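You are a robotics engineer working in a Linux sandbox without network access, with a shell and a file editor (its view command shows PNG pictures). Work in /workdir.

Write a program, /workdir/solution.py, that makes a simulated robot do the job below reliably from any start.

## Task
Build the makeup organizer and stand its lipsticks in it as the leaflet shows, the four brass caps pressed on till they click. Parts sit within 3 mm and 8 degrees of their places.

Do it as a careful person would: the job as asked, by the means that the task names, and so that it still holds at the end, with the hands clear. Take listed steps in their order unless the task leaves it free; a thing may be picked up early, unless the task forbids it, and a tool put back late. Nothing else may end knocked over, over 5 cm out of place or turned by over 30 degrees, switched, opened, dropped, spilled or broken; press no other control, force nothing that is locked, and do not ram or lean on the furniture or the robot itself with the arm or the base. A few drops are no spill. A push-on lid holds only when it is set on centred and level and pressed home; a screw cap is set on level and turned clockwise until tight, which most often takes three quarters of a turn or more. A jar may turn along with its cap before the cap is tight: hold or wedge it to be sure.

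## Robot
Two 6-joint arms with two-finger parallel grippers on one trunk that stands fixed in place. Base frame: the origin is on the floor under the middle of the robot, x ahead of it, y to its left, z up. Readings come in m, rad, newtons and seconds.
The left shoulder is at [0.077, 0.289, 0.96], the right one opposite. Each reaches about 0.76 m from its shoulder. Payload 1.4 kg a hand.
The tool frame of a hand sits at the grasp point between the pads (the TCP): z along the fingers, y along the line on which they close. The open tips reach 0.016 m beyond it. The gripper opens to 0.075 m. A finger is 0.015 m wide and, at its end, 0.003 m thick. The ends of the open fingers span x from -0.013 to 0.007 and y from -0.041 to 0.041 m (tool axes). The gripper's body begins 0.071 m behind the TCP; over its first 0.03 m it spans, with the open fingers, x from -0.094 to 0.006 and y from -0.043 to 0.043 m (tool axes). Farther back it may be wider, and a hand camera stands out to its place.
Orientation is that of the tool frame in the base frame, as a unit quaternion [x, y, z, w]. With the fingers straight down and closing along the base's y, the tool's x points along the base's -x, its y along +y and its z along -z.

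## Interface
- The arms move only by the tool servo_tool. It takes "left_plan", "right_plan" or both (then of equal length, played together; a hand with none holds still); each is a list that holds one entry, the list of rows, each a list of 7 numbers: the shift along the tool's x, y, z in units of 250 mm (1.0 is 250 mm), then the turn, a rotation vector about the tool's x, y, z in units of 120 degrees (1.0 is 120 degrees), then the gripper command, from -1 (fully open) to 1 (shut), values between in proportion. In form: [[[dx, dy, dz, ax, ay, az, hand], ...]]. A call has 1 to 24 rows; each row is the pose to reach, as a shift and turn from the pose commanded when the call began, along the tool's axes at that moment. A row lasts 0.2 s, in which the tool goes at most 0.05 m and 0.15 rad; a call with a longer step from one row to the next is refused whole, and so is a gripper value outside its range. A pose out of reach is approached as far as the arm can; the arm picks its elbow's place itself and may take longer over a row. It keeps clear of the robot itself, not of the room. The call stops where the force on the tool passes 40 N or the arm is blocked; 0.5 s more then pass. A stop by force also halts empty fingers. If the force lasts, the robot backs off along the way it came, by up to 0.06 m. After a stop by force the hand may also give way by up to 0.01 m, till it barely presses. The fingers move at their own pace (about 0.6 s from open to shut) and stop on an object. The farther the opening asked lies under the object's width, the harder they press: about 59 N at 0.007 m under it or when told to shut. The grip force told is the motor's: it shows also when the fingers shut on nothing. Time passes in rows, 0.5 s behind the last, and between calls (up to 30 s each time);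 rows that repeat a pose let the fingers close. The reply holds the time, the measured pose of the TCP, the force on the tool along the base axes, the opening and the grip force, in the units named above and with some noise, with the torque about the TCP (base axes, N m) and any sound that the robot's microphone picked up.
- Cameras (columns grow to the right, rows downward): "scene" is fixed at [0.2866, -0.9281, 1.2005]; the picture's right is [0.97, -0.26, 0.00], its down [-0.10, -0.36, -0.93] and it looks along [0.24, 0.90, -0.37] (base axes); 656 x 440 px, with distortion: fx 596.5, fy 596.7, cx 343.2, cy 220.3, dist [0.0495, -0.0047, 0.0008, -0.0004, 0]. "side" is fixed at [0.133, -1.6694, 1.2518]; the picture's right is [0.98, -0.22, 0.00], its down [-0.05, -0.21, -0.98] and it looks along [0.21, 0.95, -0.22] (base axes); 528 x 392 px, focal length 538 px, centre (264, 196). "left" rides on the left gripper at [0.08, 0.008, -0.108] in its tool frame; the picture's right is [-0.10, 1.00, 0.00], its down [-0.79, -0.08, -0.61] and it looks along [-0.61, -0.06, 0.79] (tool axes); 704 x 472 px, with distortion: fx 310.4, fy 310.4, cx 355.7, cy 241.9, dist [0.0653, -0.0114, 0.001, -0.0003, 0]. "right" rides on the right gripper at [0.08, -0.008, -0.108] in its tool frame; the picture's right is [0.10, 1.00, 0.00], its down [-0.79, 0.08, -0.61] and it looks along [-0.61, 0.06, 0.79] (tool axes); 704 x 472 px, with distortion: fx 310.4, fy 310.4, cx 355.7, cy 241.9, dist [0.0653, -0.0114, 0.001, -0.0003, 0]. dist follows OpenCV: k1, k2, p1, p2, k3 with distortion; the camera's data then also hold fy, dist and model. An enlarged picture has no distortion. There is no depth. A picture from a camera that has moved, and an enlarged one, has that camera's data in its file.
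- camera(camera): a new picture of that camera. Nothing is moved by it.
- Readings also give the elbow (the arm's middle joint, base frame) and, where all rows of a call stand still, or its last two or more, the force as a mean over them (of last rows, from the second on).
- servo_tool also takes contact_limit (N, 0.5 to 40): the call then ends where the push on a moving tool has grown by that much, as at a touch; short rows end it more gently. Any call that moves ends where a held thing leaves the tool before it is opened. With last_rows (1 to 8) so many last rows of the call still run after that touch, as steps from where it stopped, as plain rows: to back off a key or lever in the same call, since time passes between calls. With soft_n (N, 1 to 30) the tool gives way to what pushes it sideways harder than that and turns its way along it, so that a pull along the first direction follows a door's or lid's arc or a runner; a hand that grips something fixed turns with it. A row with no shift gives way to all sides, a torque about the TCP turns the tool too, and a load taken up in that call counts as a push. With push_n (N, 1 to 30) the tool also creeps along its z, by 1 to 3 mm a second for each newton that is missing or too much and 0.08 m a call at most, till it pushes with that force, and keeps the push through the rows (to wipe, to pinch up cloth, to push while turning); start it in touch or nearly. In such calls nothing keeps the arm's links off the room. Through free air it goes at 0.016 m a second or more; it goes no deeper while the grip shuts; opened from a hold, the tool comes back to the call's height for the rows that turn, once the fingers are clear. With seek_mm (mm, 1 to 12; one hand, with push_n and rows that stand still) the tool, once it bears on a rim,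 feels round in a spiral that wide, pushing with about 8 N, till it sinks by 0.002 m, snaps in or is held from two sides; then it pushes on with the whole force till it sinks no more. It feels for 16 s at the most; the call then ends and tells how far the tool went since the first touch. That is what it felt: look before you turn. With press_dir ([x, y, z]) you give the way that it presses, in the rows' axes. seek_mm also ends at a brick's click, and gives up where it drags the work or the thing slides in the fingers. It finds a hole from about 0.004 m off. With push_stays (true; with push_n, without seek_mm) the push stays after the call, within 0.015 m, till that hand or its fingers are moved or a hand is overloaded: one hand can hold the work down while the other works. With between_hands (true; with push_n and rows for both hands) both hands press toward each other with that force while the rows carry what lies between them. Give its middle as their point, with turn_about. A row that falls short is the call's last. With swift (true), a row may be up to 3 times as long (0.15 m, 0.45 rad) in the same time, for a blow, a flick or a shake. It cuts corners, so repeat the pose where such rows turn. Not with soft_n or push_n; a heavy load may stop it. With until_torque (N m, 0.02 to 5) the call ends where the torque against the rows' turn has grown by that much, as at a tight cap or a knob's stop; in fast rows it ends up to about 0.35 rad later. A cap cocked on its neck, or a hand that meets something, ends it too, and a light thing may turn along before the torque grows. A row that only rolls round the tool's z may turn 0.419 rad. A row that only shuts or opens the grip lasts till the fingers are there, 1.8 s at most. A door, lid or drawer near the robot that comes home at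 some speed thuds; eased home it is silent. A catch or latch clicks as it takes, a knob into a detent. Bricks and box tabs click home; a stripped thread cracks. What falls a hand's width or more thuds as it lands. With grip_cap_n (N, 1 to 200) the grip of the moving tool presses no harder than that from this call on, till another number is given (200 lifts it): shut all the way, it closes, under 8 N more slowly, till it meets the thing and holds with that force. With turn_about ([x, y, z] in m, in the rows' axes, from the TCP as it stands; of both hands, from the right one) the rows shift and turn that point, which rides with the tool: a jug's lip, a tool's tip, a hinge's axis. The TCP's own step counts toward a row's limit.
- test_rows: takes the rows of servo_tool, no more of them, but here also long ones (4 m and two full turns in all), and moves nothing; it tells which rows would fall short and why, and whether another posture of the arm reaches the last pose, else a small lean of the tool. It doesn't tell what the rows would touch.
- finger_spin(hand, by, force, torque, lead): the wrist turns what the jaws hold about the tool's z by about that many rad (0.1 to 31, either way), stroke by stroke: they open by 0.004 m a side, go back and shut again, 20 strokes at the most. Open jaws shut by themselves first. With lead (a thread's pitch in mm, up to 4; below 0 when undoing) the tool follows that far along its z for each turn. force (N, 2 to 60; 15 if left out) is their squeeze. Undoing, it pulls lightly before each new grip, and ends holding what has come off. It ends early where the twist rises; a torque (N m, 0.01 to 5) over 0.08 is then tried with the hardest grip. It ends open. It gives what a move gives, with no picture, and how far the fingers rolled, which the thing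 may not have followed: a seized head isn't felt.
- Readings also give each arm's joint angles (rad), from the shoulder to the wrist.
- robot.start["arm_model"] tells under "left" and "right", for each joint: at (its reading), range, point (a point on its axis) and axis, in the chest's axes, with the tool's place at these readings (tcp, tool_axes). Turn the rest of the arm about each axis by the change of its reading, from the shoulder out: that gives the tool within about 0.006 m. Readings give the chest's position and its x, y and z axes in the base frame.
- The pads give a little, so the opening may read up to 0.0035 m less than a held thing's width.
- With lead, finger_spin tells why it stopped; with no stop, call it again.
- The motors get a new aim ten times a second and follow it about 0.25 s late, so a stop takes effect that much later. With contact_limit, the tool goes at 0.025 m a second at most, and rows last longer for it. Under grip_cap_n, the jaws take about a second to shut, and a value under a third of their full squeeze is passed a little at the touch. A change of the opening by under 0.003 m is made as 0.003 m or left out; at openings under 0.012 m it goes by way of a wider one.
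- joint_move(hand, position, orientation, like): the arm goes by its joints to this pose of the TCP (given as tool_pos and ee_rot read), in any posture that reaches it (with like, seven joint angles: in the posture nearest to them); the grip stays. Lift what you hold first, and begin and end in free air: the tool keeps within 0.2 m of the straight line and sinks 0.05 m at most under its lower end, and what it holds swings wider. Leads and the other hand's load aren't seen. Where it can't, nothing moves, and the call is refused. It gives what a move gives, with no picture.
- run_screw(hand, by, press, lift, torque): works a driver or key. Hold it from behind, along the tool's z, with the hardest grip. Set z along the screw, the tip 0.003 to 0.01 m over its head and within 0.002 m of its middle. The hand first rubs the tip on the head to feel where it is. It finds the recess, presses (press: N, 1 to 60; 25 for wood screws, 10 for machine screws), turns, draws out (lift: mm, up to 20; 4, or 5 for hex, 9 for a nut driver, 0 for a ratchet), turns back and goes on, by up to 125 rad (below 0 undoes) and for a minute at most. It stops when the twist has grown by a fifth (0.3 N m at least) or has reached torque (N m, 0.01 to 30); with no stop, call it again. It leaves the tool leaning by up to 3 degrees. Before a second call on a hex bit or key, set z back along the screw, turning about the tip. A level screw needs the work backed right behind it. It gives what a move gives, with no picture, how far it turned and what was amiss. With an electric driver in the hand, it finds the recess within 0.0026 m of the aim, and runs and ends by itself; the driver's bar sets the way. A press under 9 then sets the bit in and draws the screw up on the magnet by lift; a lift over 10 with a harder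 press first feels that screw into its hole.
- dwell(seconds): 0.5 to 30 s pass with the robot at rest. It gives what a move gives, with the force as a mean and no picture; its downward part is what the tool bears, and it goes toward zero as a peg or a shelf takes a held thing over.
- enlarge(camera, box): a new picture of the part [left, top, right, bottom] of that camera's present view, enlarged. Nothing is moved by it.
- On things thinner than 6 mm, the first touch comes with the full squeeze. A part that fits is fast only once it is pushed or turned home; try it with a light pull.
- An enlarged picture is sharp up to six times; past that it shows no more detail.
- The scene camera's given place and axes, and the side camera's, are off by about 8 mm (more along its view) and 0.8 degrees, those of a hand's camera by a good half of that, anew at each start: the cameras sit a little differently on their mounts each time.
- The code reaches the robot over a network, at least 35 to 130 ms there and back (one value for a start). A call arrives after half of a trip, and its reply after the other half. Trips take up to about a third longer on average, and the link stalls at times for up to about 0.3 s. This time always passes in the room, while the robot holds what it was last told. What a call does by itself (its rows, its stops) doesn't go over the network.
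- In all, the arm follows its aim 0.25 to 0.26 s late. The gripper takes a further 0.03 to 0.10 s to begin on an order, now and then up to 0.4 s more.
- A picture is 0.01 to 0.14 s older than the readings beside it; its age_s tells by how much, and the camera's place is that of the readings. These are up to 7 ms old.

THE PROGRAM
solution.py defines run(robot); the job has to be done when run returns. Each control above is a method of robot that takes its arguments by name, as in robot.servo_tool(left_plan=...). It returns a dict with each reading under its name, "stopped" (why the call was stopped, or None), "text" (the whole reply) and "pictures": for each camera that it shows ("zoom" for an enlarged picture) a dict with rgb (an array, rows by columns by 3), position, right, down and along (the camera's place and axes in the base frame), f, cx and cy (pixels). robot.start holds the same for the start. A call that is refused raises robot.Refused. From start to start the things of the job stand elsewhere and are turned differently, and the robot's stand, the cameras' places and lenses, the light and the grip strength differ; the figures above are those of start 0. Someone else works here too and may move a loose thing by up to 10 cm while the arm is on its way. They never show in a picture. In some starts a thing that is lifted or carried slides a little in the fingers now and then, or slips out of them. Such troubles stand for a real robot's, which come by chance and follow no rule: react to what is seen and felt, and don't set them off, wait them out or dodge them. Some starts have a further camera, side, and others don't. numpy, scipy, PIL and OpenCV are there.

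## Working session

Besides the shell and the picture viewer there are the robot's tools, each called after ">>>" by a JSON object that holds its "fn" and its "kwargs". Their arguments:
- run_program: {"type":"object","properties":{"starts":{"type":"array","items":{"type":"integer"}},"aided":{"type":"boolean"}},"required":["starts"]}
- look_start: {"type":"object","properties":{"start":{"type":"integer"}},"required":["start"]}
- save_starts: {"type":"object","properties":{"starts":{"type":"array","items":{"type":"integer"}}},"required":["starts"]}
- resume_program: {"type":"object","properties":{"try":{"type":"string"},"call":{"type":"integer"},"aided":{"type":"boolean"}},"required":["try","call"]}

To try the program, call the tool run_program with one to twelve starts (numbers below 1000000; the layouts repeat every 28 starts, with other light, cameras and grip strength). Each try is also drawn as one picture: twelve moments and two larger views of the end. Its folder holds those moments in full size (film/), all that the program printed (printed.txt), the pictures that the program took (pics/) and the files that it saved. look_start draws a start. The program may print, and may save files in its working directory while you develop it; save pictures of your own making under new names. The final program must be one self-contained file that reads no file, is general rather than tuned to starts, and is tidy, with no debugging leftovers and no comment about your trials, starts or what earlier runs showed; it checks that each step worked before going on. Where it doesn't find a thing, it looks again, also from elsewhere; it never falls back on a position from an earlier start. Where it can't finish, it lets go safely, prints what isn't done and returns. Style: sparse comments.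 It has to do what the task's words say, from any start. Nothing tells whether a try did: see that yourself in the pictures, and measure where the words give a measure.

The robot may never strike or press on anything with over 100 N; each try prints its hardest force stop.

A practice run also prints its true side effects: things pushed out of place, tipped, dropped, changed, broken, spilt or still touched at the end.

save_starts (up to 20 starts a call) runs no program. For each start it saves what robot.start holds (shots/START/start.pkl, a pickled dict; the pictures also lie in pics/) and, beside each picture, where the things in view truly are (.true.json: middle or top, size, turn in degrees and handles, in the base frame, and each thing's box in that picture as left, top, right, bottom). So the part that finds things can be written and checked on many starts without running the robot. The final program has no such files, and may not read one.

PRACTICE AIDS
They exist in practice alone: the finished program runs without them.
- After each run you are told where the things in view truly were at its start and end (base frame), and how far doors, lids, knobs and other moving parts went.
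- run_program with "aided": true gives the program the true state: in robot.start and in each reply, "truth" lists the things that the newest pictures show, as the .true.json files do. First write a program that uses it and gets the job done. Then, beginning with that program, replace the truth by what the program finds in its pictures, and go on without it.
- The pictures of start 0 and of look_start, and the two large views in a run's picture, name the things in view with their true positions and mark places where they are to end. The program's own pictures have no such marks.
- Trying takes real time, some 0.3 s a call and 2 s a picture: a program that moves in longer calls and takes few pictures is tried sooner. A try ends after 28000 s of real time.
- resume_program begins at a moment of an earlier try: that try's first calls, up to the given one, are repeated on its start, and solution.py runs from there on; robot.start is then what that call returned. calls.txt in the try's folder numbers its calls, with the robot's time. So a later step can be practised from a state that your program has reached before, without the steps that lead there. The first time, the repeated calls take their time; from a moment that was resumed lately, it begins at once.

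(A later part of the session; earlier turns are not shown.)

```bash
cd /workdir; cat dev/src/g_work.py
```

```text
# ---------------------------------------------------------------- the work

SURVEY = [(.33, .14, .98, -10, 0), (.5, .14, .98, -15, 18), (.5, .46, .98, 15, 18), (.33, .46, .98, 10, 0)]
SECOND_LOOKS = [(.58, .3, .99, 0, 35), (.52, .02, 1., -35, 33), (.5, .56, .98, 35, 25), (.42, .3, .94, 0, 5),
                (.38, .02, .96, -45, 10), (.6, .16, 1.02, -5, 42), (.3, .6, .97, 45, 5), (.27, .3, .95, 0, 0)]
HOMES = [(.06 + .29 * np.cos(a * DEG), .3 + .29 * np.sin(a * DEG), 1.01, a, 12) for a in (40, 60, 80, 100)]
IN_HAND = np.array([1, .15, 1, .5, 2, .5])


def station(arm, x, y, z, yaw, tilt):
    return tool_pose([x, y * arm.side, z], yaw * arm.side, tilt)


class Builder(Planner):
    def __init__(self, robot):
        super().__init__(robot)
        self.done, self.clicked, self.sited, self.drags = set(), set(), False, 0
        self.move = None
        self.homes = [self.choose_home(arm) for arm in self.arms]

    def choose_home(self, arm):
        """The resting pose in which the arm hides least of the table from the scene camera."""
        X = np.stack(np.meshgrid(np.linspace(.38, .6, 8), np.linspace(-.25, .3, 16), TABLE + .08), -1).reshape(-1, 3)
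        homes, eye = [station(arm, *home) for home in HOMES], self.fixed[0].pose()[:3, 3]
        return min(homes, key=lambda T: hidden(eye, X, [(None, *s, .01) for s in hand(T, OPEN)], arm.balls(arm.solve(T)[0])).sum())

    def go(self, arm, T):
        q, room = arm.solve(T)
        if room < -.035:
            raise Trouble(f'out of the {arm.name} arm\'s reach')
        if arm.lost:
            arm.take_command()
        arm.glide(self.route(arm, q), .7 if arm.held else 1)

    def retire(self, *arms):
        for arm in arms:
            home = self.homes[self.arms.index(arm)]
            if not arm.held and np.linalg.norm(arm.tool.pose()[:3, 3] - home[:3, 3]) > .05:
                self.go(arm, home)

    def other(self, arm):
        return self.arms[arm is self.arms[0]]

    def missing(self):
        return [b for b in self.bodies if b.parent is None and (not b.known or b.credit < 2) and b is not self.leaflet]

    def search(self, stations, enough=True):
        """Looks over the table from one place after another, till each thing has been seen twice."""
        for arm in self.arms:
            for place in stations:
                if enough and not self.missing():
                    return
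                self.retire(self.other(arm))
                arm.opening = OPEN * (arm.aligned < 2)
                try:
                    self.go(arm, station(arm, *place))
                except Trouble as trouble:
                    log('   ', trouble)
                    continue
                self.scan(arm.camera)

    def survey(self):
        self.search(SURVEY, False)
        self.retire(*self.arms)
        self.scan(self.fixed[0])
        for camera in self.fixed[1:]:
            self.look(camera)
        self.find_leaflet()
        for k in range(0, len(SECOND_LOOKS), 2):
            log('missing', [(b.name, b.known) for b in self.missing()])
            self.search(SECOND_LOOKS[k:k + 2])
            for body in self.missing():
                if k and body.shape is CAP:
                    body.known = False
        self.rack_heading = heading(self.racks[1].pose())

    def confirm(self, arm, body, points=None):
        for _ in range(2):
            if body in self.look(arm.camera, points)[1]:
                return
            points = None
        raise Trouble(f'the {body.name} is not where it was')

    def follow(self, arm, body, points=None):
        """Checks that the part is still held, and sees how it lies in the fingers."""
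        if not self.move.holding():
            raise Trouble(f'the {body.name} has slipped out')
        if body not in self.look(arm.camera, points)[1] and points is not None:
            self.look(arm.camera)

    def approach(self, arm, body, T, opening, rise):
        """Brings the open fingers to the pose T on the body."""
        self.retire(self.other(arm))
        arm.opening, planned = opening, body.pose() @ T
        self.go(arm, lifted(body.pose() @ T, rise))
        for _ in range(2):
            self.confirm(arm, body)
            change = twist(inv(planned) @ body.pose() @ T)
            if np.linalg.norm(change[:3]) > .012 or np.linalg.norm(change[3:]) > 7 * DEG and len(body.shape.boxes):
                raise Trouble(f'the {body.name} has moved')
            arm.line(lifted(body.pose() @ T, rise - .025))
        arm.settle(lifted(body.pose() @ T, rise - .025), PAD, 2.5 * MM)
        arm.line(body.pose() @ T, pace=.2)
        return arm.settle(body.pose() @ T, PAD, 1.5 * MM)

    def pinch(self, move):
        arm, body, grips, self.move = move.arm, move.body, move.grips, move
        miss = self.approach(arm, body, move.T, move.opening, grips.rise[move.row])
        self.seen, reply = [], arm.grip(0, grips.squeeze)
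        log('took', body.name, 'miss %.1f gap %.1f' % (miss / MM, arm.gap / MM), reply[arm.name + '_grasp_force'])
        if not move.holding():
            arm.grip(move.opening)
            raise Trouble(f'the fingers missed the {body.name}')

    def take(self, move):
        arm, body, G = move.arm, move.body, move.G_put
        self.pinch(move)
        support, before, skewed = body.parent, body.pose(), abs(heading(move.T @ inv(move.G))) / DEG
        body.attach(arm.tool)
        body.shift(move.T @ inv(move.G))
        if support is self.racks[1]:
            support.shift(inv(support.pose()) @ level(body.pose()) @ inv(level(before)) @ support.pose())
            support.blur(ON_TABLE * (1 + skewed / 6))
            body.blur([skewed / 6, 0, 0, 0, 0, 0])
        body.shift(move.G @ inv(G))
        body.blur([.7, 3, .7, 3, 1.5, 3], G)
        fixed = [1, 3, 5] if len(body.shape.boxes) else [1, 3]
        H = adjoint(inv(G)) @ body.relative(arm.tool)[1]
        self.belief.observe(H[fixed], -twist(body.local @ G)[fixed], np.array([.5 * MM, DEG, DEG])[:len(fixed)])
        arm.held, arm.weight, body.play = body, move.grips.weight, (5 * IN_HAND, G)
        log('   in hand', twist(body.local @ G) / np.repeat([MM, DEG], 3))
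        arm.line((body.pose() @ mm(0, 0, 30) if support else lifted(body.pose(), .03)) @ inv(body.local), pace=.2)
        body.blur(IN_HAND, G)
        self.follow(arm, body)
        log('   in hand', twist(body.local @ G) / np.repeat([MM, DEG], 3))

    def offset(self, body, seat):
        """Shift and turn of the body from its seat, in the seat's axes."""
        T = inv(seat.pose()) @ body.pose()
        return twist(inv(seat.axes) @ (T if len(body.shape.boxes) else T @ spin(-heading(T))) @ seat.axes)

    def second_view(self, body, points):
        """Refines the body's pose with the fixed camera that sees it best."""
        def shown(camera):
            others, balls = self.blockers()
            inside = (abs(camera.plain.project(apply(inv(camera.pose()), points)) / camera.plain.c - 1) < .9).all(1)
            return (inside > hidden(camera.pose()[:3, 3], points, [o for o in others if o[0] is not body], balls)).mean()

        camera, saved = max(self.fixed, key=lambda c: shown(c) + .2 * (c is self.fixed[0])), self.belief.save()
        if shown(camera) > .2:
            if body not in self.look(camera, points)[1]:
                self.belief.restore(saved)

    def watch(self, arm, body, seat, close):
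        body.blur(body.play[0] / 15, body.play[1])
        low = body.shape.hull * [1, 1, .5]
        points = np.vstack([apply(body.pose(), low), apply(seat.poses()[-1], low * 1.2)])
        self.follow(arm, body, points if close else None)
        log('   watch', self.offset(body, seat) / np.repeat([MM, DEG], 3), 'sd', body.spread(seat.parent))
        if close and seat.parent:
            self.second_view(body, points)
            log('   scene', self.offset(body, seat) / np.repeat([MM, DEG], 3), 'sd', body.spread(seat.parent))

    def insert(self, arm, body, seat):
        """Brings the held part into its seat, feeling about under a light push where it catches."""
        def aim(height, shift=(0, 0), yaw=0):
            return seat.pose() @ seat.axes @ pose([*shift, height]) @ inv(seat.axes) @ spin(yaw) @ inv(body.local)

        inward, turns = -(seat.pose() @ seat.axes)[:3, 2], np.arange(1, 21) / 20
        reach = (1, .2) if body.shape is DRAWER and seat.parent else (1, 1)
        for attempt in range(4):
            foot = apply(body.local, np.array([0, .06, .023]) * (body.shape is DRAWER))
            for _ in range(2):
                arm.line(aim(seat.mouth + 4 * MM), pace=.2)
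                arm.settle(aim(seat.mouth + 4 * MM), foot, .8 * MM)
                self.watch(arm, body, seat, True)
                if np.linalg.norm(self.offset(body, seat)[:2]) < 1.5 * MM:
                    break
            arm.settle(aim(seat.mouth + 4 * MM), foot, .6 * MM, 4)
            height, stuck = seat.mouth + 2 * MM, 0
            while stuck < 4:
                goal = max(height - 6 * MM, seat.short - 1.5 * MM)
                if stuck:
                    radius = (1.5 + 1.5 * stuck) * MM * np.minimum(turns * 2, 1) * (turns < 1)
                    path = [aim(max(height - MM, goal), r * spin(a * 4 * np.pi)[:2, 0] * reach, r * 6 * np.sin(a * 6 * np.pi))
                            for r, a in zip(radius, turns)]
                    arm.play(arm.solve(np.array(path))[0], inward * (1 + .5 * stuck), foot, free=False)
                else:
                    arm.line(aim(goal), pace=.06, free=False)
                before, height = height, self.offset(body, seat)[2]
                log('   insert', stuck, self.offset(body, seat) / np.repeat([MM, DEG], 3))
                if height < seat.short + (5 if body.shape in (CAP, DRAWER) else 1.2) * MM:
                    return
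                stuck = 0 if before - height > (1.5 if stuck else 3.5) * MM else stuck + 1
            (seat.parent or body).blur(ON_TABLE * 1.5)
        raise Trouble(f'the {body.name} did not go in')

    def press(self, arm, cap, seat):
        """Pushes the held cap down its rod, harder and harder, till it clicks."""
        for force in (4, 7, 10, 13, 16, 20, 24):
            if 'snap' in self.sounds or 'click' in self.sounds:
                return self.clicked.add(cap)
            try:
                arm.play([arm.solve(seat.pose() @ inv(cap.local))[0]] * (6 if arm.lost else 3), -EZ * force, cap.local[:3, 3], free=False)
            except Stopped as stop:
                log('   ', stop)
            log('   press', force, self.offset(cap, seat) / np.repeat([MM, DEG], 3), self.sounds)
        raise Trouble('the cap did not click')

    def let_go(self, move):
        arm, body = move.arm, move.body
        arm.relax()
        arm.held, arm.weight = None, 0.
        body.attach(move.seat.parent)
        arm.grip(move.grips.release[move.row])
        body.blur([1, 1, 1, 2, 2, 2])
        body.play = (np.array([3, 3, 3, 4, 4, 4]), I4) if body.parent else LOOSE
        self.base.blur(ON_TABLE * .7)
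        arm.line(lifted(arm.tool.pose(), move.grips.rise[move.row]), pace=.25)

    def carry_out(self, move):
        """Makes the move, or the first of those that clear its way."""
        if move.in_way:
            self.reserved += move.ground()
            return self.set_aside(move.in_way)
        self.take(move)
        self.put_down(move)

    def put_down(self, move):
        arm, body, seat = move.arm, move.body, move.seat
        self.go(arm, seat.poses()[0] @ inv(body.local))
        self.watch(arm, body, seat, False)
        self.sounds = ''
        self.insert(arm, body, seat)
        if body.shape is CAP and seat.parent:
            self.press(arm, body, seat)
        self.let_go(move)
        if body in self.clicked:
            body.put(seat.parent, seat.T, .2)
        elif body not in self.look(arm.camera)[1]:
            self.look_for(body)
        log('placed', body.name, self.offset(body, seat) / np.repeat([MM, DEG], 3))
        self.check(body)

    def set_aside(self, things):
        moves = []
        for body in things:
            try:
                moves.append(self.plan(body, True))
            except Trouble:
                continue
            if not moves[-1].in_way:
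                break
        if not moves or len(self.reserved) > 90:
            raise Trouble(f'no room for the {things[0].name}')
        self.carry_out(moves[-1])

    def push_in(self, drawer):
        """Pushes a drawer home by its knob, with the fingers shut."""
        seat = self.seats[drawer]
        out = self.offset(drawer, seat)[2] / MM
        way = Seat(self.base, seat.T @ mm(0, 0, -1.2), way=[(0, -out - 10, 40), (0, -out - 10, 0), (0, 1, 0)])
        options = [(arm, *self.assess(arm, drawer, way, KNOB_PUSH)) for arm in self.arms]
        arm, cost, in_way = min(options, key=lambda option: option[1].min())
        if not np.isfinite(cost.min()):
            raise Trouble('no way to push the drawer in')
        row = cost.argmin()
        G = KNOB_PUSH.T[row, 0]
        log('push', arm.name, 'tilt %.0f' % (np.arccos(-G[2, 2]) / DEG), 'cost %.1f' % cost.min(), in_way[row, 0])
        if in_way[row, 0]:
            self.reserved += [apply(T @ G, PALM.hull) for T in way.poses()]
            return self.set_aside(in_way[row, 0])
        self.move = Move(arm, drawer, row, G, G, 0)
        self.approach(arm, drawer, mm(0, -10, 0) @ G, 0, .04)
        arm.line(way.pose() @ mm(0, 2, 0) @ G, pace=.12, push=way.pose()[:3, 1] * min(1.5 + sum(drawer in f for f in self.failed), 4), point=PAD, free=False)
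        log('   pushed', twist(inv(way.pose()) @ arm.tool.pose() @ inv(G)) / np.repeat([MM, DEG], 3))
        left = np.clip(-(inv(way.pose()) @ arm.tool.pose() @ inv(G))[1, 3], 0, out * MM)
        drawer.put(self.base, way.T @ pose(-EY * left), [.5, 1.5, .1, .1, .1, .4])
        drawer.play = (.5, 8, .1, .1, .1, .4), I4
        self.base.blur(ON_TABLE * 2)
        arm.line(way.pose() @ pose(-EY * (left + .015)) @ G, way.pose() @ pose([0, -left - .02, .045]) @ G, pace=.25)
        self.look(arm.camera)
        self.second_view(drawer, apply(drawer.pose(), DRAWER.hull))
        log('   drawer', self.offset(drawer, seat) / np.repeat([MM, DEG], 3), drawer.spread(self.base))
        if self.offset(drawer, seat)[2] > 1.8 * MM:
            raise Trouble('the drawer is not shut')
        drawer.put(self.base, way.T, .3)
        self.check(drawer)

    def make_site(self):
        """One move toward having the base where the arms can work on it; False if none is needed."""
        move, path = self.plan_site(2 + 3 * self.drags) or (None, self.base.pose()[None])
        if not move and len(self.family(self.base)) == 1:
            return False
        in_way = self.shut_in(path[-1]) + list(move.in_way if move else ())
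        if in_way:
            self.reserved += [apply(path, BASE.hull).reshape(-1, 3), apply(path[-1], WORKSPACE)] + (move.ground() if move else [])
            self.set_aside(in_way)
        elif move:
            self.drag_base(move, path)
        self.sited = not in_way and not move
        return not self.sited

    def drag_base(self, move, path):
        arm, base = move.arm, self.base
        self.pinch(move)
        tool, way = inv(base.pose()) @ arm.tool.pose(), unit(path[-1, :3, 3] - path[0, :3, 3])
        base.attach(arm.tool)
        try:
            arm.line(*path[1:] @ tool, pace=.15, push=way * 4.5 - EZ * 1.5, point=PAD, free=False)
            log('dragged', twist(inv(path[-1]) @ base.pose()) / np.repeat([MM, DEG], 3))
            arm.relax()
        finally:
            T = level(base.pose())
            base.put(None, lifted(T, path[0, 2, 3] - T[2, 3]), [6, 6, 3, .5, .5, 4])
            move.body.blur(np.multiply(IN_SLOT, move.body is not base))
            arm.grip(move.opening)
            arm.line(lifted(arm.tool.pose(), move.grips.rise[move.row]), pace=.25)
        self.reserved, self.drags = [], self.drags + 1
        self.confirm(arm, base)
        self.look(self.fixed[0])
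        log('base at', base.pose()[:3, 3], heading(base.pose()) / DEG)

    def check(self, body):
        """Counts a part as done if it was seen in its seat."""
        seat = self.seats[body]
        d = self.offset(body, seat)
        if body.parent is seat.parent and abs(d[:2]).max() < (4.5 if body.shape in LIPSTICKS else 3) * MM and abs(d[2]) < 2.2 * MM \
                and abs(d[3:]).max() < 7 * DEG and (body.shape is not CAP or body in self.clicked):
            self.done.add(body)
            self.reserved, body.play = [], None

    def advance(self, todo):
        """One move toward the seats of the parts of a step."""
        if not self.sited and self.deck.parent is None and self.make_site():
            return
        for body in todo:
            if body.shape is DRAWER and body.parent is self.base:
                return self.push_in(body)
        pairs = [(todo[0], todo[0])]
        if len(todo) > 1:
            take = {b: np.array([self.assess(arm, b)[0].min(1) for arm in self.arms]) for b in todo}
            put = {b: np.array([self.assess(arm, b, self.seats[b])[0].min(1) for arm in self.arms]) for b in todo}
            loose = [b for b in todo if b not in self.family(self.base)]
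            pairs = [(a, b) for a in todo for b in todo if a is b or a.shape is b.shape and a in loose and b in loose]
            pairs.sort(key=lambda p: min((take[p[0]] + put[p[1]]).min(), take[p[0]].min() + put[p[1]].min() + 5) - 3 * (p[0] is self.lipsticks[1]))
        for body, owner in pairs[:4]:
            self.seats[body], self.seats[owner] = self.seats[owner], self.seats[body]
            try:
                move = self.plan(body)
            except Trouble:
                self.seats[body], self.seats[owner] = self.seats[owner], self.seats[body]
                continue
            return self.carry_out(move)
        raise Trouble(f'no way to move the {todo[0].name}')

    def look_for(self, body):
        """Looks at the body's last place from several sides, and then all over the table."""
        for arm, T in itertools.islice(self.viewpoints(body), 3):
            self.retire(self.other(arm))
            arm.opening = OPEN
            self.go(arm, T)
            view, seen = self.look(arm.camera)
            if body in seen or (not body.known or self.gone(view, body)) and body.parent is None and self.find(view, body):
                return
        if body.known and body.parent and not self.gone(view, body):
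            return
        self.lose(body)
        self.search(SURVEY + SECOND_LOOKS)

    def lose(self, body):
        body.attach(None)
        body.play = LOOSE
        self.done.discard(body)
        for b in self.family(body):
            b.known = False

    def recover(self):
        """Frees the hand after a move that went wrong, and finds out where the part is."""
        move, self.reserved = self.move, []
        arm, body = move.arm, move.body
        self.failed.append((arm, body, move.row))
        self.sounds = ''
        if arm.lost:
            arm.take_command()
        if arm.held and move.holding():
            way = move.seat.poses()
            if np.linalg.norm(body.pose()[:3, 3] - way[-1, :3, 3]) < np.linalg.norm(way[0, :3, 3] - way[-1, :3, 3]):
                arm.line(*way[[len(way) - 3, 0]] @ inv(body.local), pace=.15, free=False)
            move.seat, move.returns = move.origin, move.returns + 1
            self.put_down(move) if move.returns < 3 else self.let_go(move)
        elif arm.held:
            arm.held, arm.weight = None, 0.
            self.lose(body)
            self.look_for(body)
        elif body not in self.seen:
            self.look_for(body)
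        if body in self.seats:
            self.check(body)

    def todo(self):
        return next(filter(None, ([b for b in step if b not in self.done] for step in self.steps)), [])

    def next_move(self):
        if self.move:
            self.recover()
        elif any(not b.known for b in self.todo() + [self.base]):
            self.search(SURVEY + SECOND_LOOKS)
            if any(not b.known for b in self.todo() + [self.base]):
                raise Trouble('a part is not to be found')
        else:
            self.advance(self.todo())
        self.move = None
```

```bash
cd /workdir; cat dev/src/c_vision.py; cat dev/hook.py dev/build.sh dev/l.sh
```

```text
# ---------------------------------------------------------------- pictures

class View:
    """An undistorted picture, with its colours taken relative to the table's."""

    def __init__(self, picture, camera):
        self.camera, self.f, self.c = camera, picture['f'], np.array([picture['cx'], picture['cy']]) - .5
        image = picture['rgb'].astype(np.float32)
        self.h, self.w = image.shape[:2]
        self.valid = np.ones((self.h, self.w), np.uint8)
        if 'dist' in picture:
            given, plain = (np.array([[self.f, 0, self.c[0]], [0, fy, self.c[1]], [0, 0, 1]]) for fy in (picture['fy'], self.f))
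            x, y = cv2.initUndistortRectifyMap(given, np.array(picture['dist'], float), None, plain, (self.w, self.h), cv2.CV_32FC1)
            image = cv2.remap(image, x, y, cv2.INTER_CUBIC, borderMode=cv2.BORDER_REPLICATE).clip(0, 255)
            self.valid &= (x > 0) & (y > 0) & (x < self.w - 1) & (y < self.h - 1)
        self.valid = cv2.erode(self.valid, np.ones((7, 7), np.uint8), borderValue=0)
        self.image, self.maps = cv2.GaussianBlur(image, (0, 0), .7), {}

    def project(self, C):
        return self.f * C[..., :2] / np.maximum(C[..., 2:], MM) + self.c

    def at(self, chart, u):
        """The chart's values at the pixels u; zero outside the picture."""
        x, y = np.moveaxis(np.rint(u).clip(-1, 2000).astype(int), -1, 0)
        inside = (x >= 0) & (y >= 0) & (x < self.w) & (y < self.h)
        values = chart[y * inside, x * inside]
        values[~inside] = 0
        return values

    def ground(self, u, height):
        """Where the rays of the pixels u meet a level plane."""
        T = self.camera.pose()
        rays = np.c_[(u - self.c) / self.f, np.ones(len(u))] @ T[:3, :3].T
        return T[:3, 3] + rays * ((height - T[2, 3]) / np.minimum(rays[:, 2:], -.05))

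    def like(self, colour):
        if 'hue' not in self.maps:
            r, g, b = cv2.split(np.log((self.image + 8) / (self.camera.table_colour + 8)).astype(np.float32))
            self.maps['hue'] = r - g, b - g, (r + g + b) / 3
        if colour not in self.maps:
            (r, b, light), (r0, b0, sr, sb, low, high) = self.maps['hue'], COLOURS[colour]
            d = ((r - r0) / sr) ** 2 + ((b - b0) / sb) ** 2 + (np.maximum(np.maximum(low - light, light - high), 0) / .08) ** 2
            self.maps[colour] = 1 / (1 + (d / 5) ** 3)
            if colour == 'paper':
                ink = (cv2.morphologyEx(light, cv2.MORPH_BLACKHAT, np.ones((9, 9))) > .09) * (cv2.blur(self.maps[colour], (15, 15)) > .3)
                disc = cv2.getStructuringElement(cv2.MORPH_ELLIPSE, (41, 41))
                self.maps[colour] = cv2.blur(cv2.morphologyEx(ink.astype(np.float32), cv2.MORPH_CLOSE, disc), (5, 5))
        return self.maps[colour]

    def response(self, colour, blur):
        """Blurred maps of edge direction (as doubled angle) and of the way out of a colour."""
        if 'edges' not in self.maps:
            gx, gy = (cv2.Sobel(np.log(self.image + 25), cv2.CV_32F, *d) / 8 for d in ((1, 0), (0, 1)))
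            xx, xy, yy = (cv2.transform(a * b, np.ones((1, 3))) for a, b in ((gx, gx), (gx, gy), (gy, gy)))
            scale = np.clip((np.sqrt(xx + yy) - .012) / .05, 0, 1) * self.valid / (xx + yy + 1e-9) / 4
            self.maps['edges'] = [(xx - yy) * scale, 2 * xy * scale]
        if (colour, blur) not in self.maps:
            way_out = [cv2.Sobel(self.like(colour), cv2.CV_32F, *d) / -8 for d in ((1, 0), (0, 1))]
            self.maps[colour, blur] = cv2.GaussianBlur(cv2.merge(self.maps['edges'] + way_out), (0, 0), blur).astype(np.float16)
        return self.maps[colour, blur]

    def match(self, u, normal, rim, colours, sigma):
        """Offset along the normal and weight of the likeliest edge near each pixel."""
        reach = int(3 * sigma + 2)
        offsets = np.arange(-reach - 2, reach + 3)
        line = (u[:, None] + offsets[:, None] * normal[:, None]).astype(np.float32)
        along = (normal[:, None, ::-1] * [-1.5, 1.5]).astype(np.float32)
        profile = sum(cv2.remap(self.image, line + k * along, None, cv2.INTER_LINEAR, borderMode=cv2.BORDER_REPLICATE)
                      for k in (-1, 0, 1)) / 3
        slope = np.linalg.norm(profile[:, 2:] - profile[:, :-2], axis=2)
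        a, b, c = slope[:, :-2], slope[:, 1:-1], slope[:, 2:]
        peak = (b > a) & (b >= c)
        offsets = offsets[2:-2] + peak * .5 * (a - c) / np.minimum(a - 2 * b + c, -1e-6)
        strength = peak * b / (np.linalg.norm(profile[:, 2:-2], axis=2) + 40)
        weight = np.clip((strength - .02) / .06, 0, 1) * (1 + np.minimum(strength, .3)) / 1.2
        for colour in set(colours[rim]):
            own = rim & (colours == colour)
            inside = cv2.remap(self.like(NAMES[colour]), line[own], None, cv2.INTER_LINEAR)
            weight[own] *= .25 + .75 * np.maximum(inside[:, :-4], inside[:, 1:-3])
        weight *= np.exp(-.5 * (offsets / sigma) ** 2)
        best = np.arange(len(u)), weight.argmax(1)
        return offsets[best], np.minimum(weight[best], 1)

    def cover(self, items, grow):
        """Mask of the pixels that the given shapes take up."""
        mask, back = np.zeros((self.h, self.w), np.uint8), inv(self.camera.pose())
        for shape, T in items:
            for corners in shape.solids():
                C = apply(back @ T, corners)
                if C[:, 2].min() > .01:
                    cv2.fillConvexPoly(mask, cv2.convexHull(self.project(C).astype(np.int32)), 1)
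        return cv2.dilate(mask, np.ones((2 * grow + 1,) * 2, np.uint8))


# ---------------------------------------------------------------- the estimate of where everything is

class Frame:
    """A pose relative to a parent frame, with six error terms in the filter."""

    def __init__(self, belief, parent=None, T=I4, sigma=0.):
        self.belief, self.parent, self.index, self.joint = belief, parent, len(belief.T), I4
        self.dims = slice(6 * self.index, 6 * self.index + 6)
        belief.T, belief.P = np.concatenate([belief.T, [T]]), np.pad(belief.P, (0, 6))
        self.blur(sigma)

    @property
    def local(self):
        return self.belief.T[self.index]

    def pose(self):
        return (self.parent.pose() if self.parent else I4) @ self.local @ self.joint

    def jacobian(self):
        """How the error terms move this frame, as a twist in the world."""
        J = self.parent.jacobian() if self.parent else np.zeros((6, len(self.belief.P)))
        J[:, self.dims] = adjoint(self.pose() @ inv(self.joint))
        return J

    def relative(self, other):
        """Pose in another frame (None: the world) and its Jacobian, as a twist in this frame."""
        T = self.pose()
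        J = self.jacobian() - (other.jacobian() if other else 0)
        return (inv(other.pose()) if other else I4) @ T, adjoint(inv(T)) @ J

    def blur(self, sigma, axes=I4):
        """Adds doubt: mm and degrees along the given axes of this frame."""
        A = adjoint(axes) * (np.broadcast_to(sigma, 6) * np.repeat([MM, DEG], 3))
        self.belief.P[self.dims, self.dims] += A @ A.T

    def put(self, parent, T, sigma, axes=I4):
        """Forgets the past: the frame is at T in the parent."""
        self.parent, self.belief.T[self.index] = parent, T
        self.belief.P[self.dims] = self.belief.P[:, self.dims] = 0
        self.blur(sigma, axes)

    def shift(self, T):
        """Moves the frame by T in its own axes."""
        A, P = adjoint(inv(T)), self.belief.P
        P[self.dims] = A @ P[self.dims]
        P[:, self.dims] = P[:, self.dims] @ A.T
        self.belief.T[self.index] = self.local @ T

    def attach(self, parent):
        """Changes the parent and keeps what is known of the pose."""
        T, J = self.relative(parent)
        P = self.belief.P
        P[self.dims] = J @ P
        P[:, self.dims] = P @ J.T
        self.parent, self.belief.T[self.index] = parent, T

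    def spread(self, other, axes=I4):
        """Standard deviations (mm, degrees) of the pose relative to another frame."""
        J = adjoint(inv(axes)) @ self.relative(other)[1]
        return np.sqrt(np.diag(J @ self.belief.P @ J.T)) / np.repeat([MM, DEG], 3)


class Belief:
    def __init__(self):
        self.T, self.P = np.zeros((0, 4, 4)), np.zeros((0, 0))

    def save(self):
        return self.T.copy(), self.P.copy()

    def restore(self, saved):
        self.T, self.P = saved[0].copy(), saved[1].copy()

    def observe(self, H, error, sigma):
        PH = self.P @ H.T
        gain = PH @ np.linalg.inv(H @ PH + np.diag(np.square(sigma)))
        self.T = self.T @ step((gain @ error).reshape(-1, 6))
        self.P -= gain @ PH.T
        self.P = (self.P + self.P.T) / 2


class Fit:
    """Fits the edges of some bodies to a picture and updates the belief if they match."""

    def __init__(self, view, bodies, blockers):
        self.view, self.bodies, self.blockers, self.belief = view, bodies, blockers, view.camera.belief
        self.quality, self.evidence, self.count = 0., 0., 0

    def sample(self):
        view, rows = self.view, []
        eye, back = view.camera.pose()[:3, 3], inv(view.camera.pose())
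        others, balls = self.blockers()
        for k, body in enumerate(self.bodies):
            T = body.pose()
            E = body.shape.outline(apply(inv(T), eye))
            C = apply(back @ T, E[:, :3])
            u = view.project(C)
            keep = (C[:, 2] > .02) & (view.at(view.valid, u) > 0) & (np.linalg.norm(np.cross(unit(C), E[:, 3:6] @ (back @ T)[:3, :3].T), axis=1) > .25)
            cell = np.round(u[keep] / 4) @ [1, 1e3] + E[keep, 9] * 1e6
            E = E[keep][np.sort(np.unique(cell, return_index=True)[1])]
            E = E[thin(len(E), 700)]
            E = E[~body.shape.hides(apply(inv(T), eye), E[:, :3])]
            E = E[~hidden(eye, apply(T, E[:, :3]), [o for o in others if o[0] is not body], balls)]
            rows.append(np.c_[E, np.full(len(E), k)])
        E = np.vstack(rows)
        self.E, self.owner, self.colours = E, E[:, 11].astype(int), E[:, 10].astype(int)
        self.rim, self.count = E[:, 6:9].any(1), len(E)
        self.edge = np.unique(E[:, 9] + 1000 * E[:, 11], return_inverse=True)[1]

    def linearise(self):
        """Pixels and normals of the samples, and how the bodies' twists move the pixels."""
        view, E = self.view, self.E
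        X, H = zip(*(body.relative(view.camera) for body in self.bodies))
        X = np.array(X)[self.owner]
        R = X[:, :3, :3]
        C = np.einsum('nij,nj->ni', R, E[:, :3]) + X[:, :3, 3]
        D = (R[:, :2] - C[:, :2, None] / C[:, 2:, None] * R[:, 2:]) * (view.f / C[:, 2:, None])
        normal = unit(np.einsum('nij,nj->ni', D, E[:, 3:6]))[:, ::-1] * [1, -1]
        normal[np.einsum('nij,nj,ni->n', D, E[:, 6:9], normal) < 0] *= -1
        full = np.zeros((len(E), 2, len(self.bodies), 6))
        full[np.arange(len(E)), :, self.owner] = np.concatenate([D, np.cross(E[:, None, :3], D)], 2)
        self.u, self.normal, self.depth = view.project(C), normal, C[:, 2]
        return full.reshape(len(E), 2, -1), np.vstack(H)

    def search(self, reach):
        """Draws poses from the belief, keeps the best and narrows in; gives the error terms of the winner."""
        D, H = self.linearise()
        value, vector = np.linalg.eigh(H @ self.belief.P @ H.T)
        value, vector = value[value > 1e-11], vector[:, value > 1e-11]
        pick = thin(self.count, 160)
        D, u, n = D[pick] @ (vector * np.sqrt(value)), self.u[pick], self.normal[pick]
        _, pixels, axes = np.linalg.svd(np.einsum('nik,ni->nk', D, n) / np.sqrt(len(u)), full_matrices=False)
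        if pixels[0] < 1.2:
            return np.zeros(len(H.T))
        axes, pixels = axes[:8] * np.minimum(1, reach / (pixels[:8, None] + 1e-9)), np.minimum(pixels[:8], reach)
        D = D @ axes.T
        signs = np.c_[n[:, 0] ** 2 - n[:, 1] ** 2, 2 * n[:, 0] * n[:, 1], n * self.rim[pick, None]].astype(np.float32)
        best, width = np.zeros((1, len(pixels))), np.full(len(pixels), 1.3)
        for blur in [b for b in (12, 6, 3) if b < pixels[0] / 2] + [1.5]:
            Z = np.vstack([best, best[np.arange(900) % len(best)] + RANDOM.normal(size=(900, len(pixels))) * width])
            at = u + np.tensordot(Z, D, (1, 2))
            score = 0
            for colour in set(self.colours[pick]):
                own = self.colours[pick] == colour
                score = score + np.einsum('hnk,nk->h', self.view.at(self.view.response(NAMES[colour], blur), at[:, own]), signs[own])
            score = score * 2.5 * blur / len(u) - .004 * (Z ** 2).sum(1)
            best, width = Z[np.argsort(-score)[:10]], np.minimum(.7, .8 * blur / (pixels + 1e-9))
        return self.belief.P @ H.T @ (vector / np.sqrt(value)) @ (best[0] @ axes)

    def run(self, least=.45, reach=60):
        """True if the bodies were found, False if not, None if too little of them can show."""
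        belief = self.belief
        start = belief.T
        self.sample()
        if self.count < 14:
            return None
        delta = self.search(reach)
        for k, sigma in enumerate((3, 2.5, 2, 1.5, 1.2, 1, 1)):
            belief.T = start @ step(delta.reshape(-1, 6))
            if k in (0, 3):
                self.sample()
                if self.count < 14:
                    belief.T = start
                    return None
            D, H = self.linearise()
            scale = self.view.f * MM / self.depth
            offset, weight = self.view.match(self.u, self.normal, self.rim, self.colours, sigma * max(1, np.median(scale) / 5))
            # The samples of one edge share the error of the model.
            shared = np.bincount(self.edge, weight)[self.edge] / 2 * (.25 ** 2 + (.1 * scale) ** 2)
            J = np.einsum('nik,ni->nk', D, self.normal)
            JW = J.T * (weight / (shared + .5 ** 2))
            A, PH = JW @ J, belief.P @ H.T
            gain = PH @ np.linalg.inv(np.eye(len(A)) + A @ H @ PH)
            delta = gain @ (JW @ offset + A @ H @ delta)
        sums = [np.bincount(self.owner, x, len(self.bodies)) for x in (weight * (.3 + self.rim), .3 + self.rim)]
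        self.quality, self.qualities, self.amounts = sums[0].sum() / sums[1].sum(), sums[0] / (sums[1] + 1e-9), sums[1]
        self.evidence = (weight - .35).sum()
        if self.quality < least:
            belief.T = start
            return False
        belief.T = start @ step(delta.reshape(-1, 6))
        belief.P = belief.P - gain @ A @ PH.T
        belief.P = (belief.P + belief.P.T) / 2
        return True


def hidden(eye, X, others, balls):
    """Which points lie behind the other things (owner, shape, pose, margin) or the arms' balls."""
    rays, lengths = unit(X - eye), np.linalg.norm(X - eye, axis=1)

    def passes(centres, radii):
        along = rays @ (centres - eye).T
        return (((centres - eye) ** 2).sum(1) - along ** 2 < radii ** 2) & (along > 0) & (along - radii < lengths[:, None])

    hit = passes(balls[np.linalg.norm(balls - eye, axis=1) > BALL.radius], BALL.radius).any(1)
    near = passes(np.reshape([apply(T, s.centre) for _, s, T, _ in others], (-1, 3)), np.array([s.radius + m for _, s, _, m in others]))
    for (_, shape, T, margin), maybe in zip(others, near.T):
        maybe = maybe & ~hit
        if maybe.any():
            hit[maybe] = shape.hides(apply(inv(T), eye), apply(inv(T), X[maybe]), margin)
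    return hit


# ---- development harness (not part of the final program)
import os as _os, pickle as _pickle, time as _time, zlib as _zlib
np.set_printoptions(precision=2, suppress=True, linewidth=220)
class Recorder:
    def __init__(s, robot):
        s.robot, s.start, s.Refused, s.n = robot, robot.start, robot.Refused, 0
        s.file = open('tape.pkl', 'wb'); s.keep('start', {}, robot.start)
    def keep(s, name, kw, r):
        if isinstance(r, dict):
            r = dict(r); r['pictures'] = {c: {**p, 'rgb': cv2.imencode('.png', p['rgb'], [cv2.IMWRITE_PNG_COMPRESSION, 1])[1]} for c, p in r['pictures'].items()}
        _pickle.dump((name, kw, r), s.file); s.file.flush()
    def __getattr__(s, name):
        def call(**kw):
            try: r = getattr(s.robot, name)(**kw)
            except s.Refused as e: s.keep(name, kw, str(e)); log('REFUSED', name, e); raise
            s.n += 1; s.keep(name, kw, r)
            if 'truth' in r: s.truth = r['truth']
            if r.get('stopped') or r.get('heard') not in (None,'','snap'): log('EVENT',s.n,r.get('time_s'),r.get('stopped'),'|',r.get('heard'))
            return r
        return call
_log = []
def log(*a):
    if not _log: _log.append(open('log.txt', 'w'))
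    print(*a, file=_log[0], flush=True)
class _Pk(_pickle.Pickler):
    def persistent_id(s, o):
        if isinstance(o, Recorder): return 'robot'
        if isinstance(o, type) and globals().get(o.__name__) is o: return ('g', o.__name__)
        if isinstance(o, Shape): return ('l', LIPSTICKS.index(o)) if o in LIPSTICKS else ('g', [k for k, v in globals().items() if v is o][0])
        if isinstance(o, View): return ('v', o.f, tuple(o.c), o.w, o.h)
def checkpoint(S, tag=''):
    name = f'ck{S.robot.n + 1}.pkl'; _Pk(open(name, 'wb')).dump(S); log('CHECKPOINT', S.robot.n, tag, 'cpu %.0f' % _time.process_time(), 'rss', __import__('resource').getrusage(0).ru_maxrss//1024)
def restore(path, robot):
    class U(_pickle.Unpickler):
        def persistent_load(s, p):
            if p == 'robot': return robot
            if p[0] == 'v':
                v = View.__new__(View); v.f, v.c, v.w, v.h = p[1], np.array(p[2]), p[3], p[4]; return v
            return globals()[p[1]] if p[0] == 'g' else LIPSTICKS[p[1]]
    return U(open(path, 'rb')).load()
_look = Scene.look; _shots = [0]
def _look2(S, camera, points=None):
    view, seen = _look(S, camera, points); _shots[0] += 1
    if isinstance(S.robot, Recorder):
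        im = view.image.astype(np.uint8)[..., ::-1].copy(); known = [b for b in S.bodies if b.known]
        f = Fit(view, [b for b in known if b in seen or b.parent is not None or b.shape.radius > .1], S.blockers)
        if f.bodies: f.sample()
        if f.count:
            f.linearise(); o, w = view.match(f.u, f.normal, f.rim, f.colours, 1.2 * max(1, view.f * MM / np.median(f.depth) / 5))
            for u, k in zip(f.u, w): cv2.circle(im, tuple(np.rint(u * 8).astype(int)), 6, (0, 255, 0) if k > .4 else (0, 0, 255), -1, cv2.LINE_AA, 3)
        cv2.imwrite('o%03d.jpg' % S.robot.n, im); log('  picture', S.robot.n)
    return view, seen
Scene.look = _look2
_digest = Scene.digest
def _digest2(S, view):
    if type(S.robot) is not Recorder: return _digest(S, view)
    import io; buf = io.BytesIO(); g, S.glimpses = S.glimpses, []; _Pk(buf).dump(S); S.glimpses = g
    at = _log[0].tell() if _log else 0; seen = _digest(S, view)
    text = open('log.txt').read()[at:] if _log else ''
    if any(w in text for w in ('refit', 'missed', 'faint')) or any(a.held and a.held not in seen for a in S.arms) or S.move and S.move.body not in seen:
        open('snap%d.pkl' % S.robot.n, 'wb').write(buf.getvalue())
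    return seen
Scene.digest = _digest2
def load(path,robot):
    S=restore('/workdir/runs/'+path,robot); robot.n=int(path.split('ck')[1][:-4])-1
    class R: start=tape0(path.split('/')[0])
    F=Builder(R)
    for k,v in F.__dict__.items(): S.__dict__.setdefault(k,v)
    for a,b in zip(S.arms,F.arms):
        for k,v in b.__dict__.items(): a.__dict__.setdefault(k,v)
    return S,F
def tape0(run):
    r=_pickle.load(open('/workdir/shots/0/start.pkl','rb')); return r
def reseat(S,F):
    m=dict(zip(F.bodies,S.bodies)); S.seats={m[b]:s for b,s in F.seats.items()}
    for s in S.seats.values(): s.parent=m[s.parent]
    S.steps=[[m[b] for b in st] for st in F.steps]
def loop(S,limit=5,minutes=200):
    n=idle=0; t0=_time.time(); skipped=[]
    while (S.todo() or S.move) and _time.time()-t0<minutes*60 and not _os.path.exists('/workdir/STOP'):
        before=len(S.done)
        try: S.next_move(); checkpoint(S)
        except Trouble as t: log('TROUBLE',t); print('TROUBLE',t); n+=1
        idle+=1
        if len(S.done)>before: n=idle=0
        if (n>=limit or idle>22) and not any(a.held for a in S.arms) or n>limit+3:
            todo=S.todo(); log('SKIP',[b.name for b in todo]); print('SKIP',[b.name for b in todo]); n=idle=0; S.move=None; S.reserved=[]
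            if not todo or todo[0] in S.walls+[S.deck] or any(a.held for a in S.arms): break
            skipped+=todo; S.done|=set(todo)
    try: S.retire(*S.arms)
    except Trouble as t: log('TROUBLE',t)
    for b,s in S.seats.items(): log('END',b.name,b in S.done and b not in skipped,S.offset(b,s)/np.repeat([MM,DEG],3) if b.parent is s.parent else '')
    print('not done:',[b.name for b in S.seats if b not in S.done or b in skipped])
cd /workdir; cat dev/src/*.py dev/hook.py ${1:-/tmp/e.py} > solution.py; python -c "
import time; t=time.time(); exec(open('/workdir/solution.py').read()); print('built',time.time()-t)"
# l.sh run [from to]: the log between two call numbers
awk -v a=${2:-0} -v b=${3:-99999} '/picture|CHECKPOINT/{n=$2} n>=a&&n<=b&&!/guess|sense|  look|picture|in hand|fingers|^missing|^leaflet|^END|CHECKPOINT/{print n": "$0}' /workdir/runs/$1/log.txt | sed -E 's/ sd \[.*//; s/([0-9]\.[0-9])[0-9]+/\1/g; s/ +/ /g' | cut -c1-150
```

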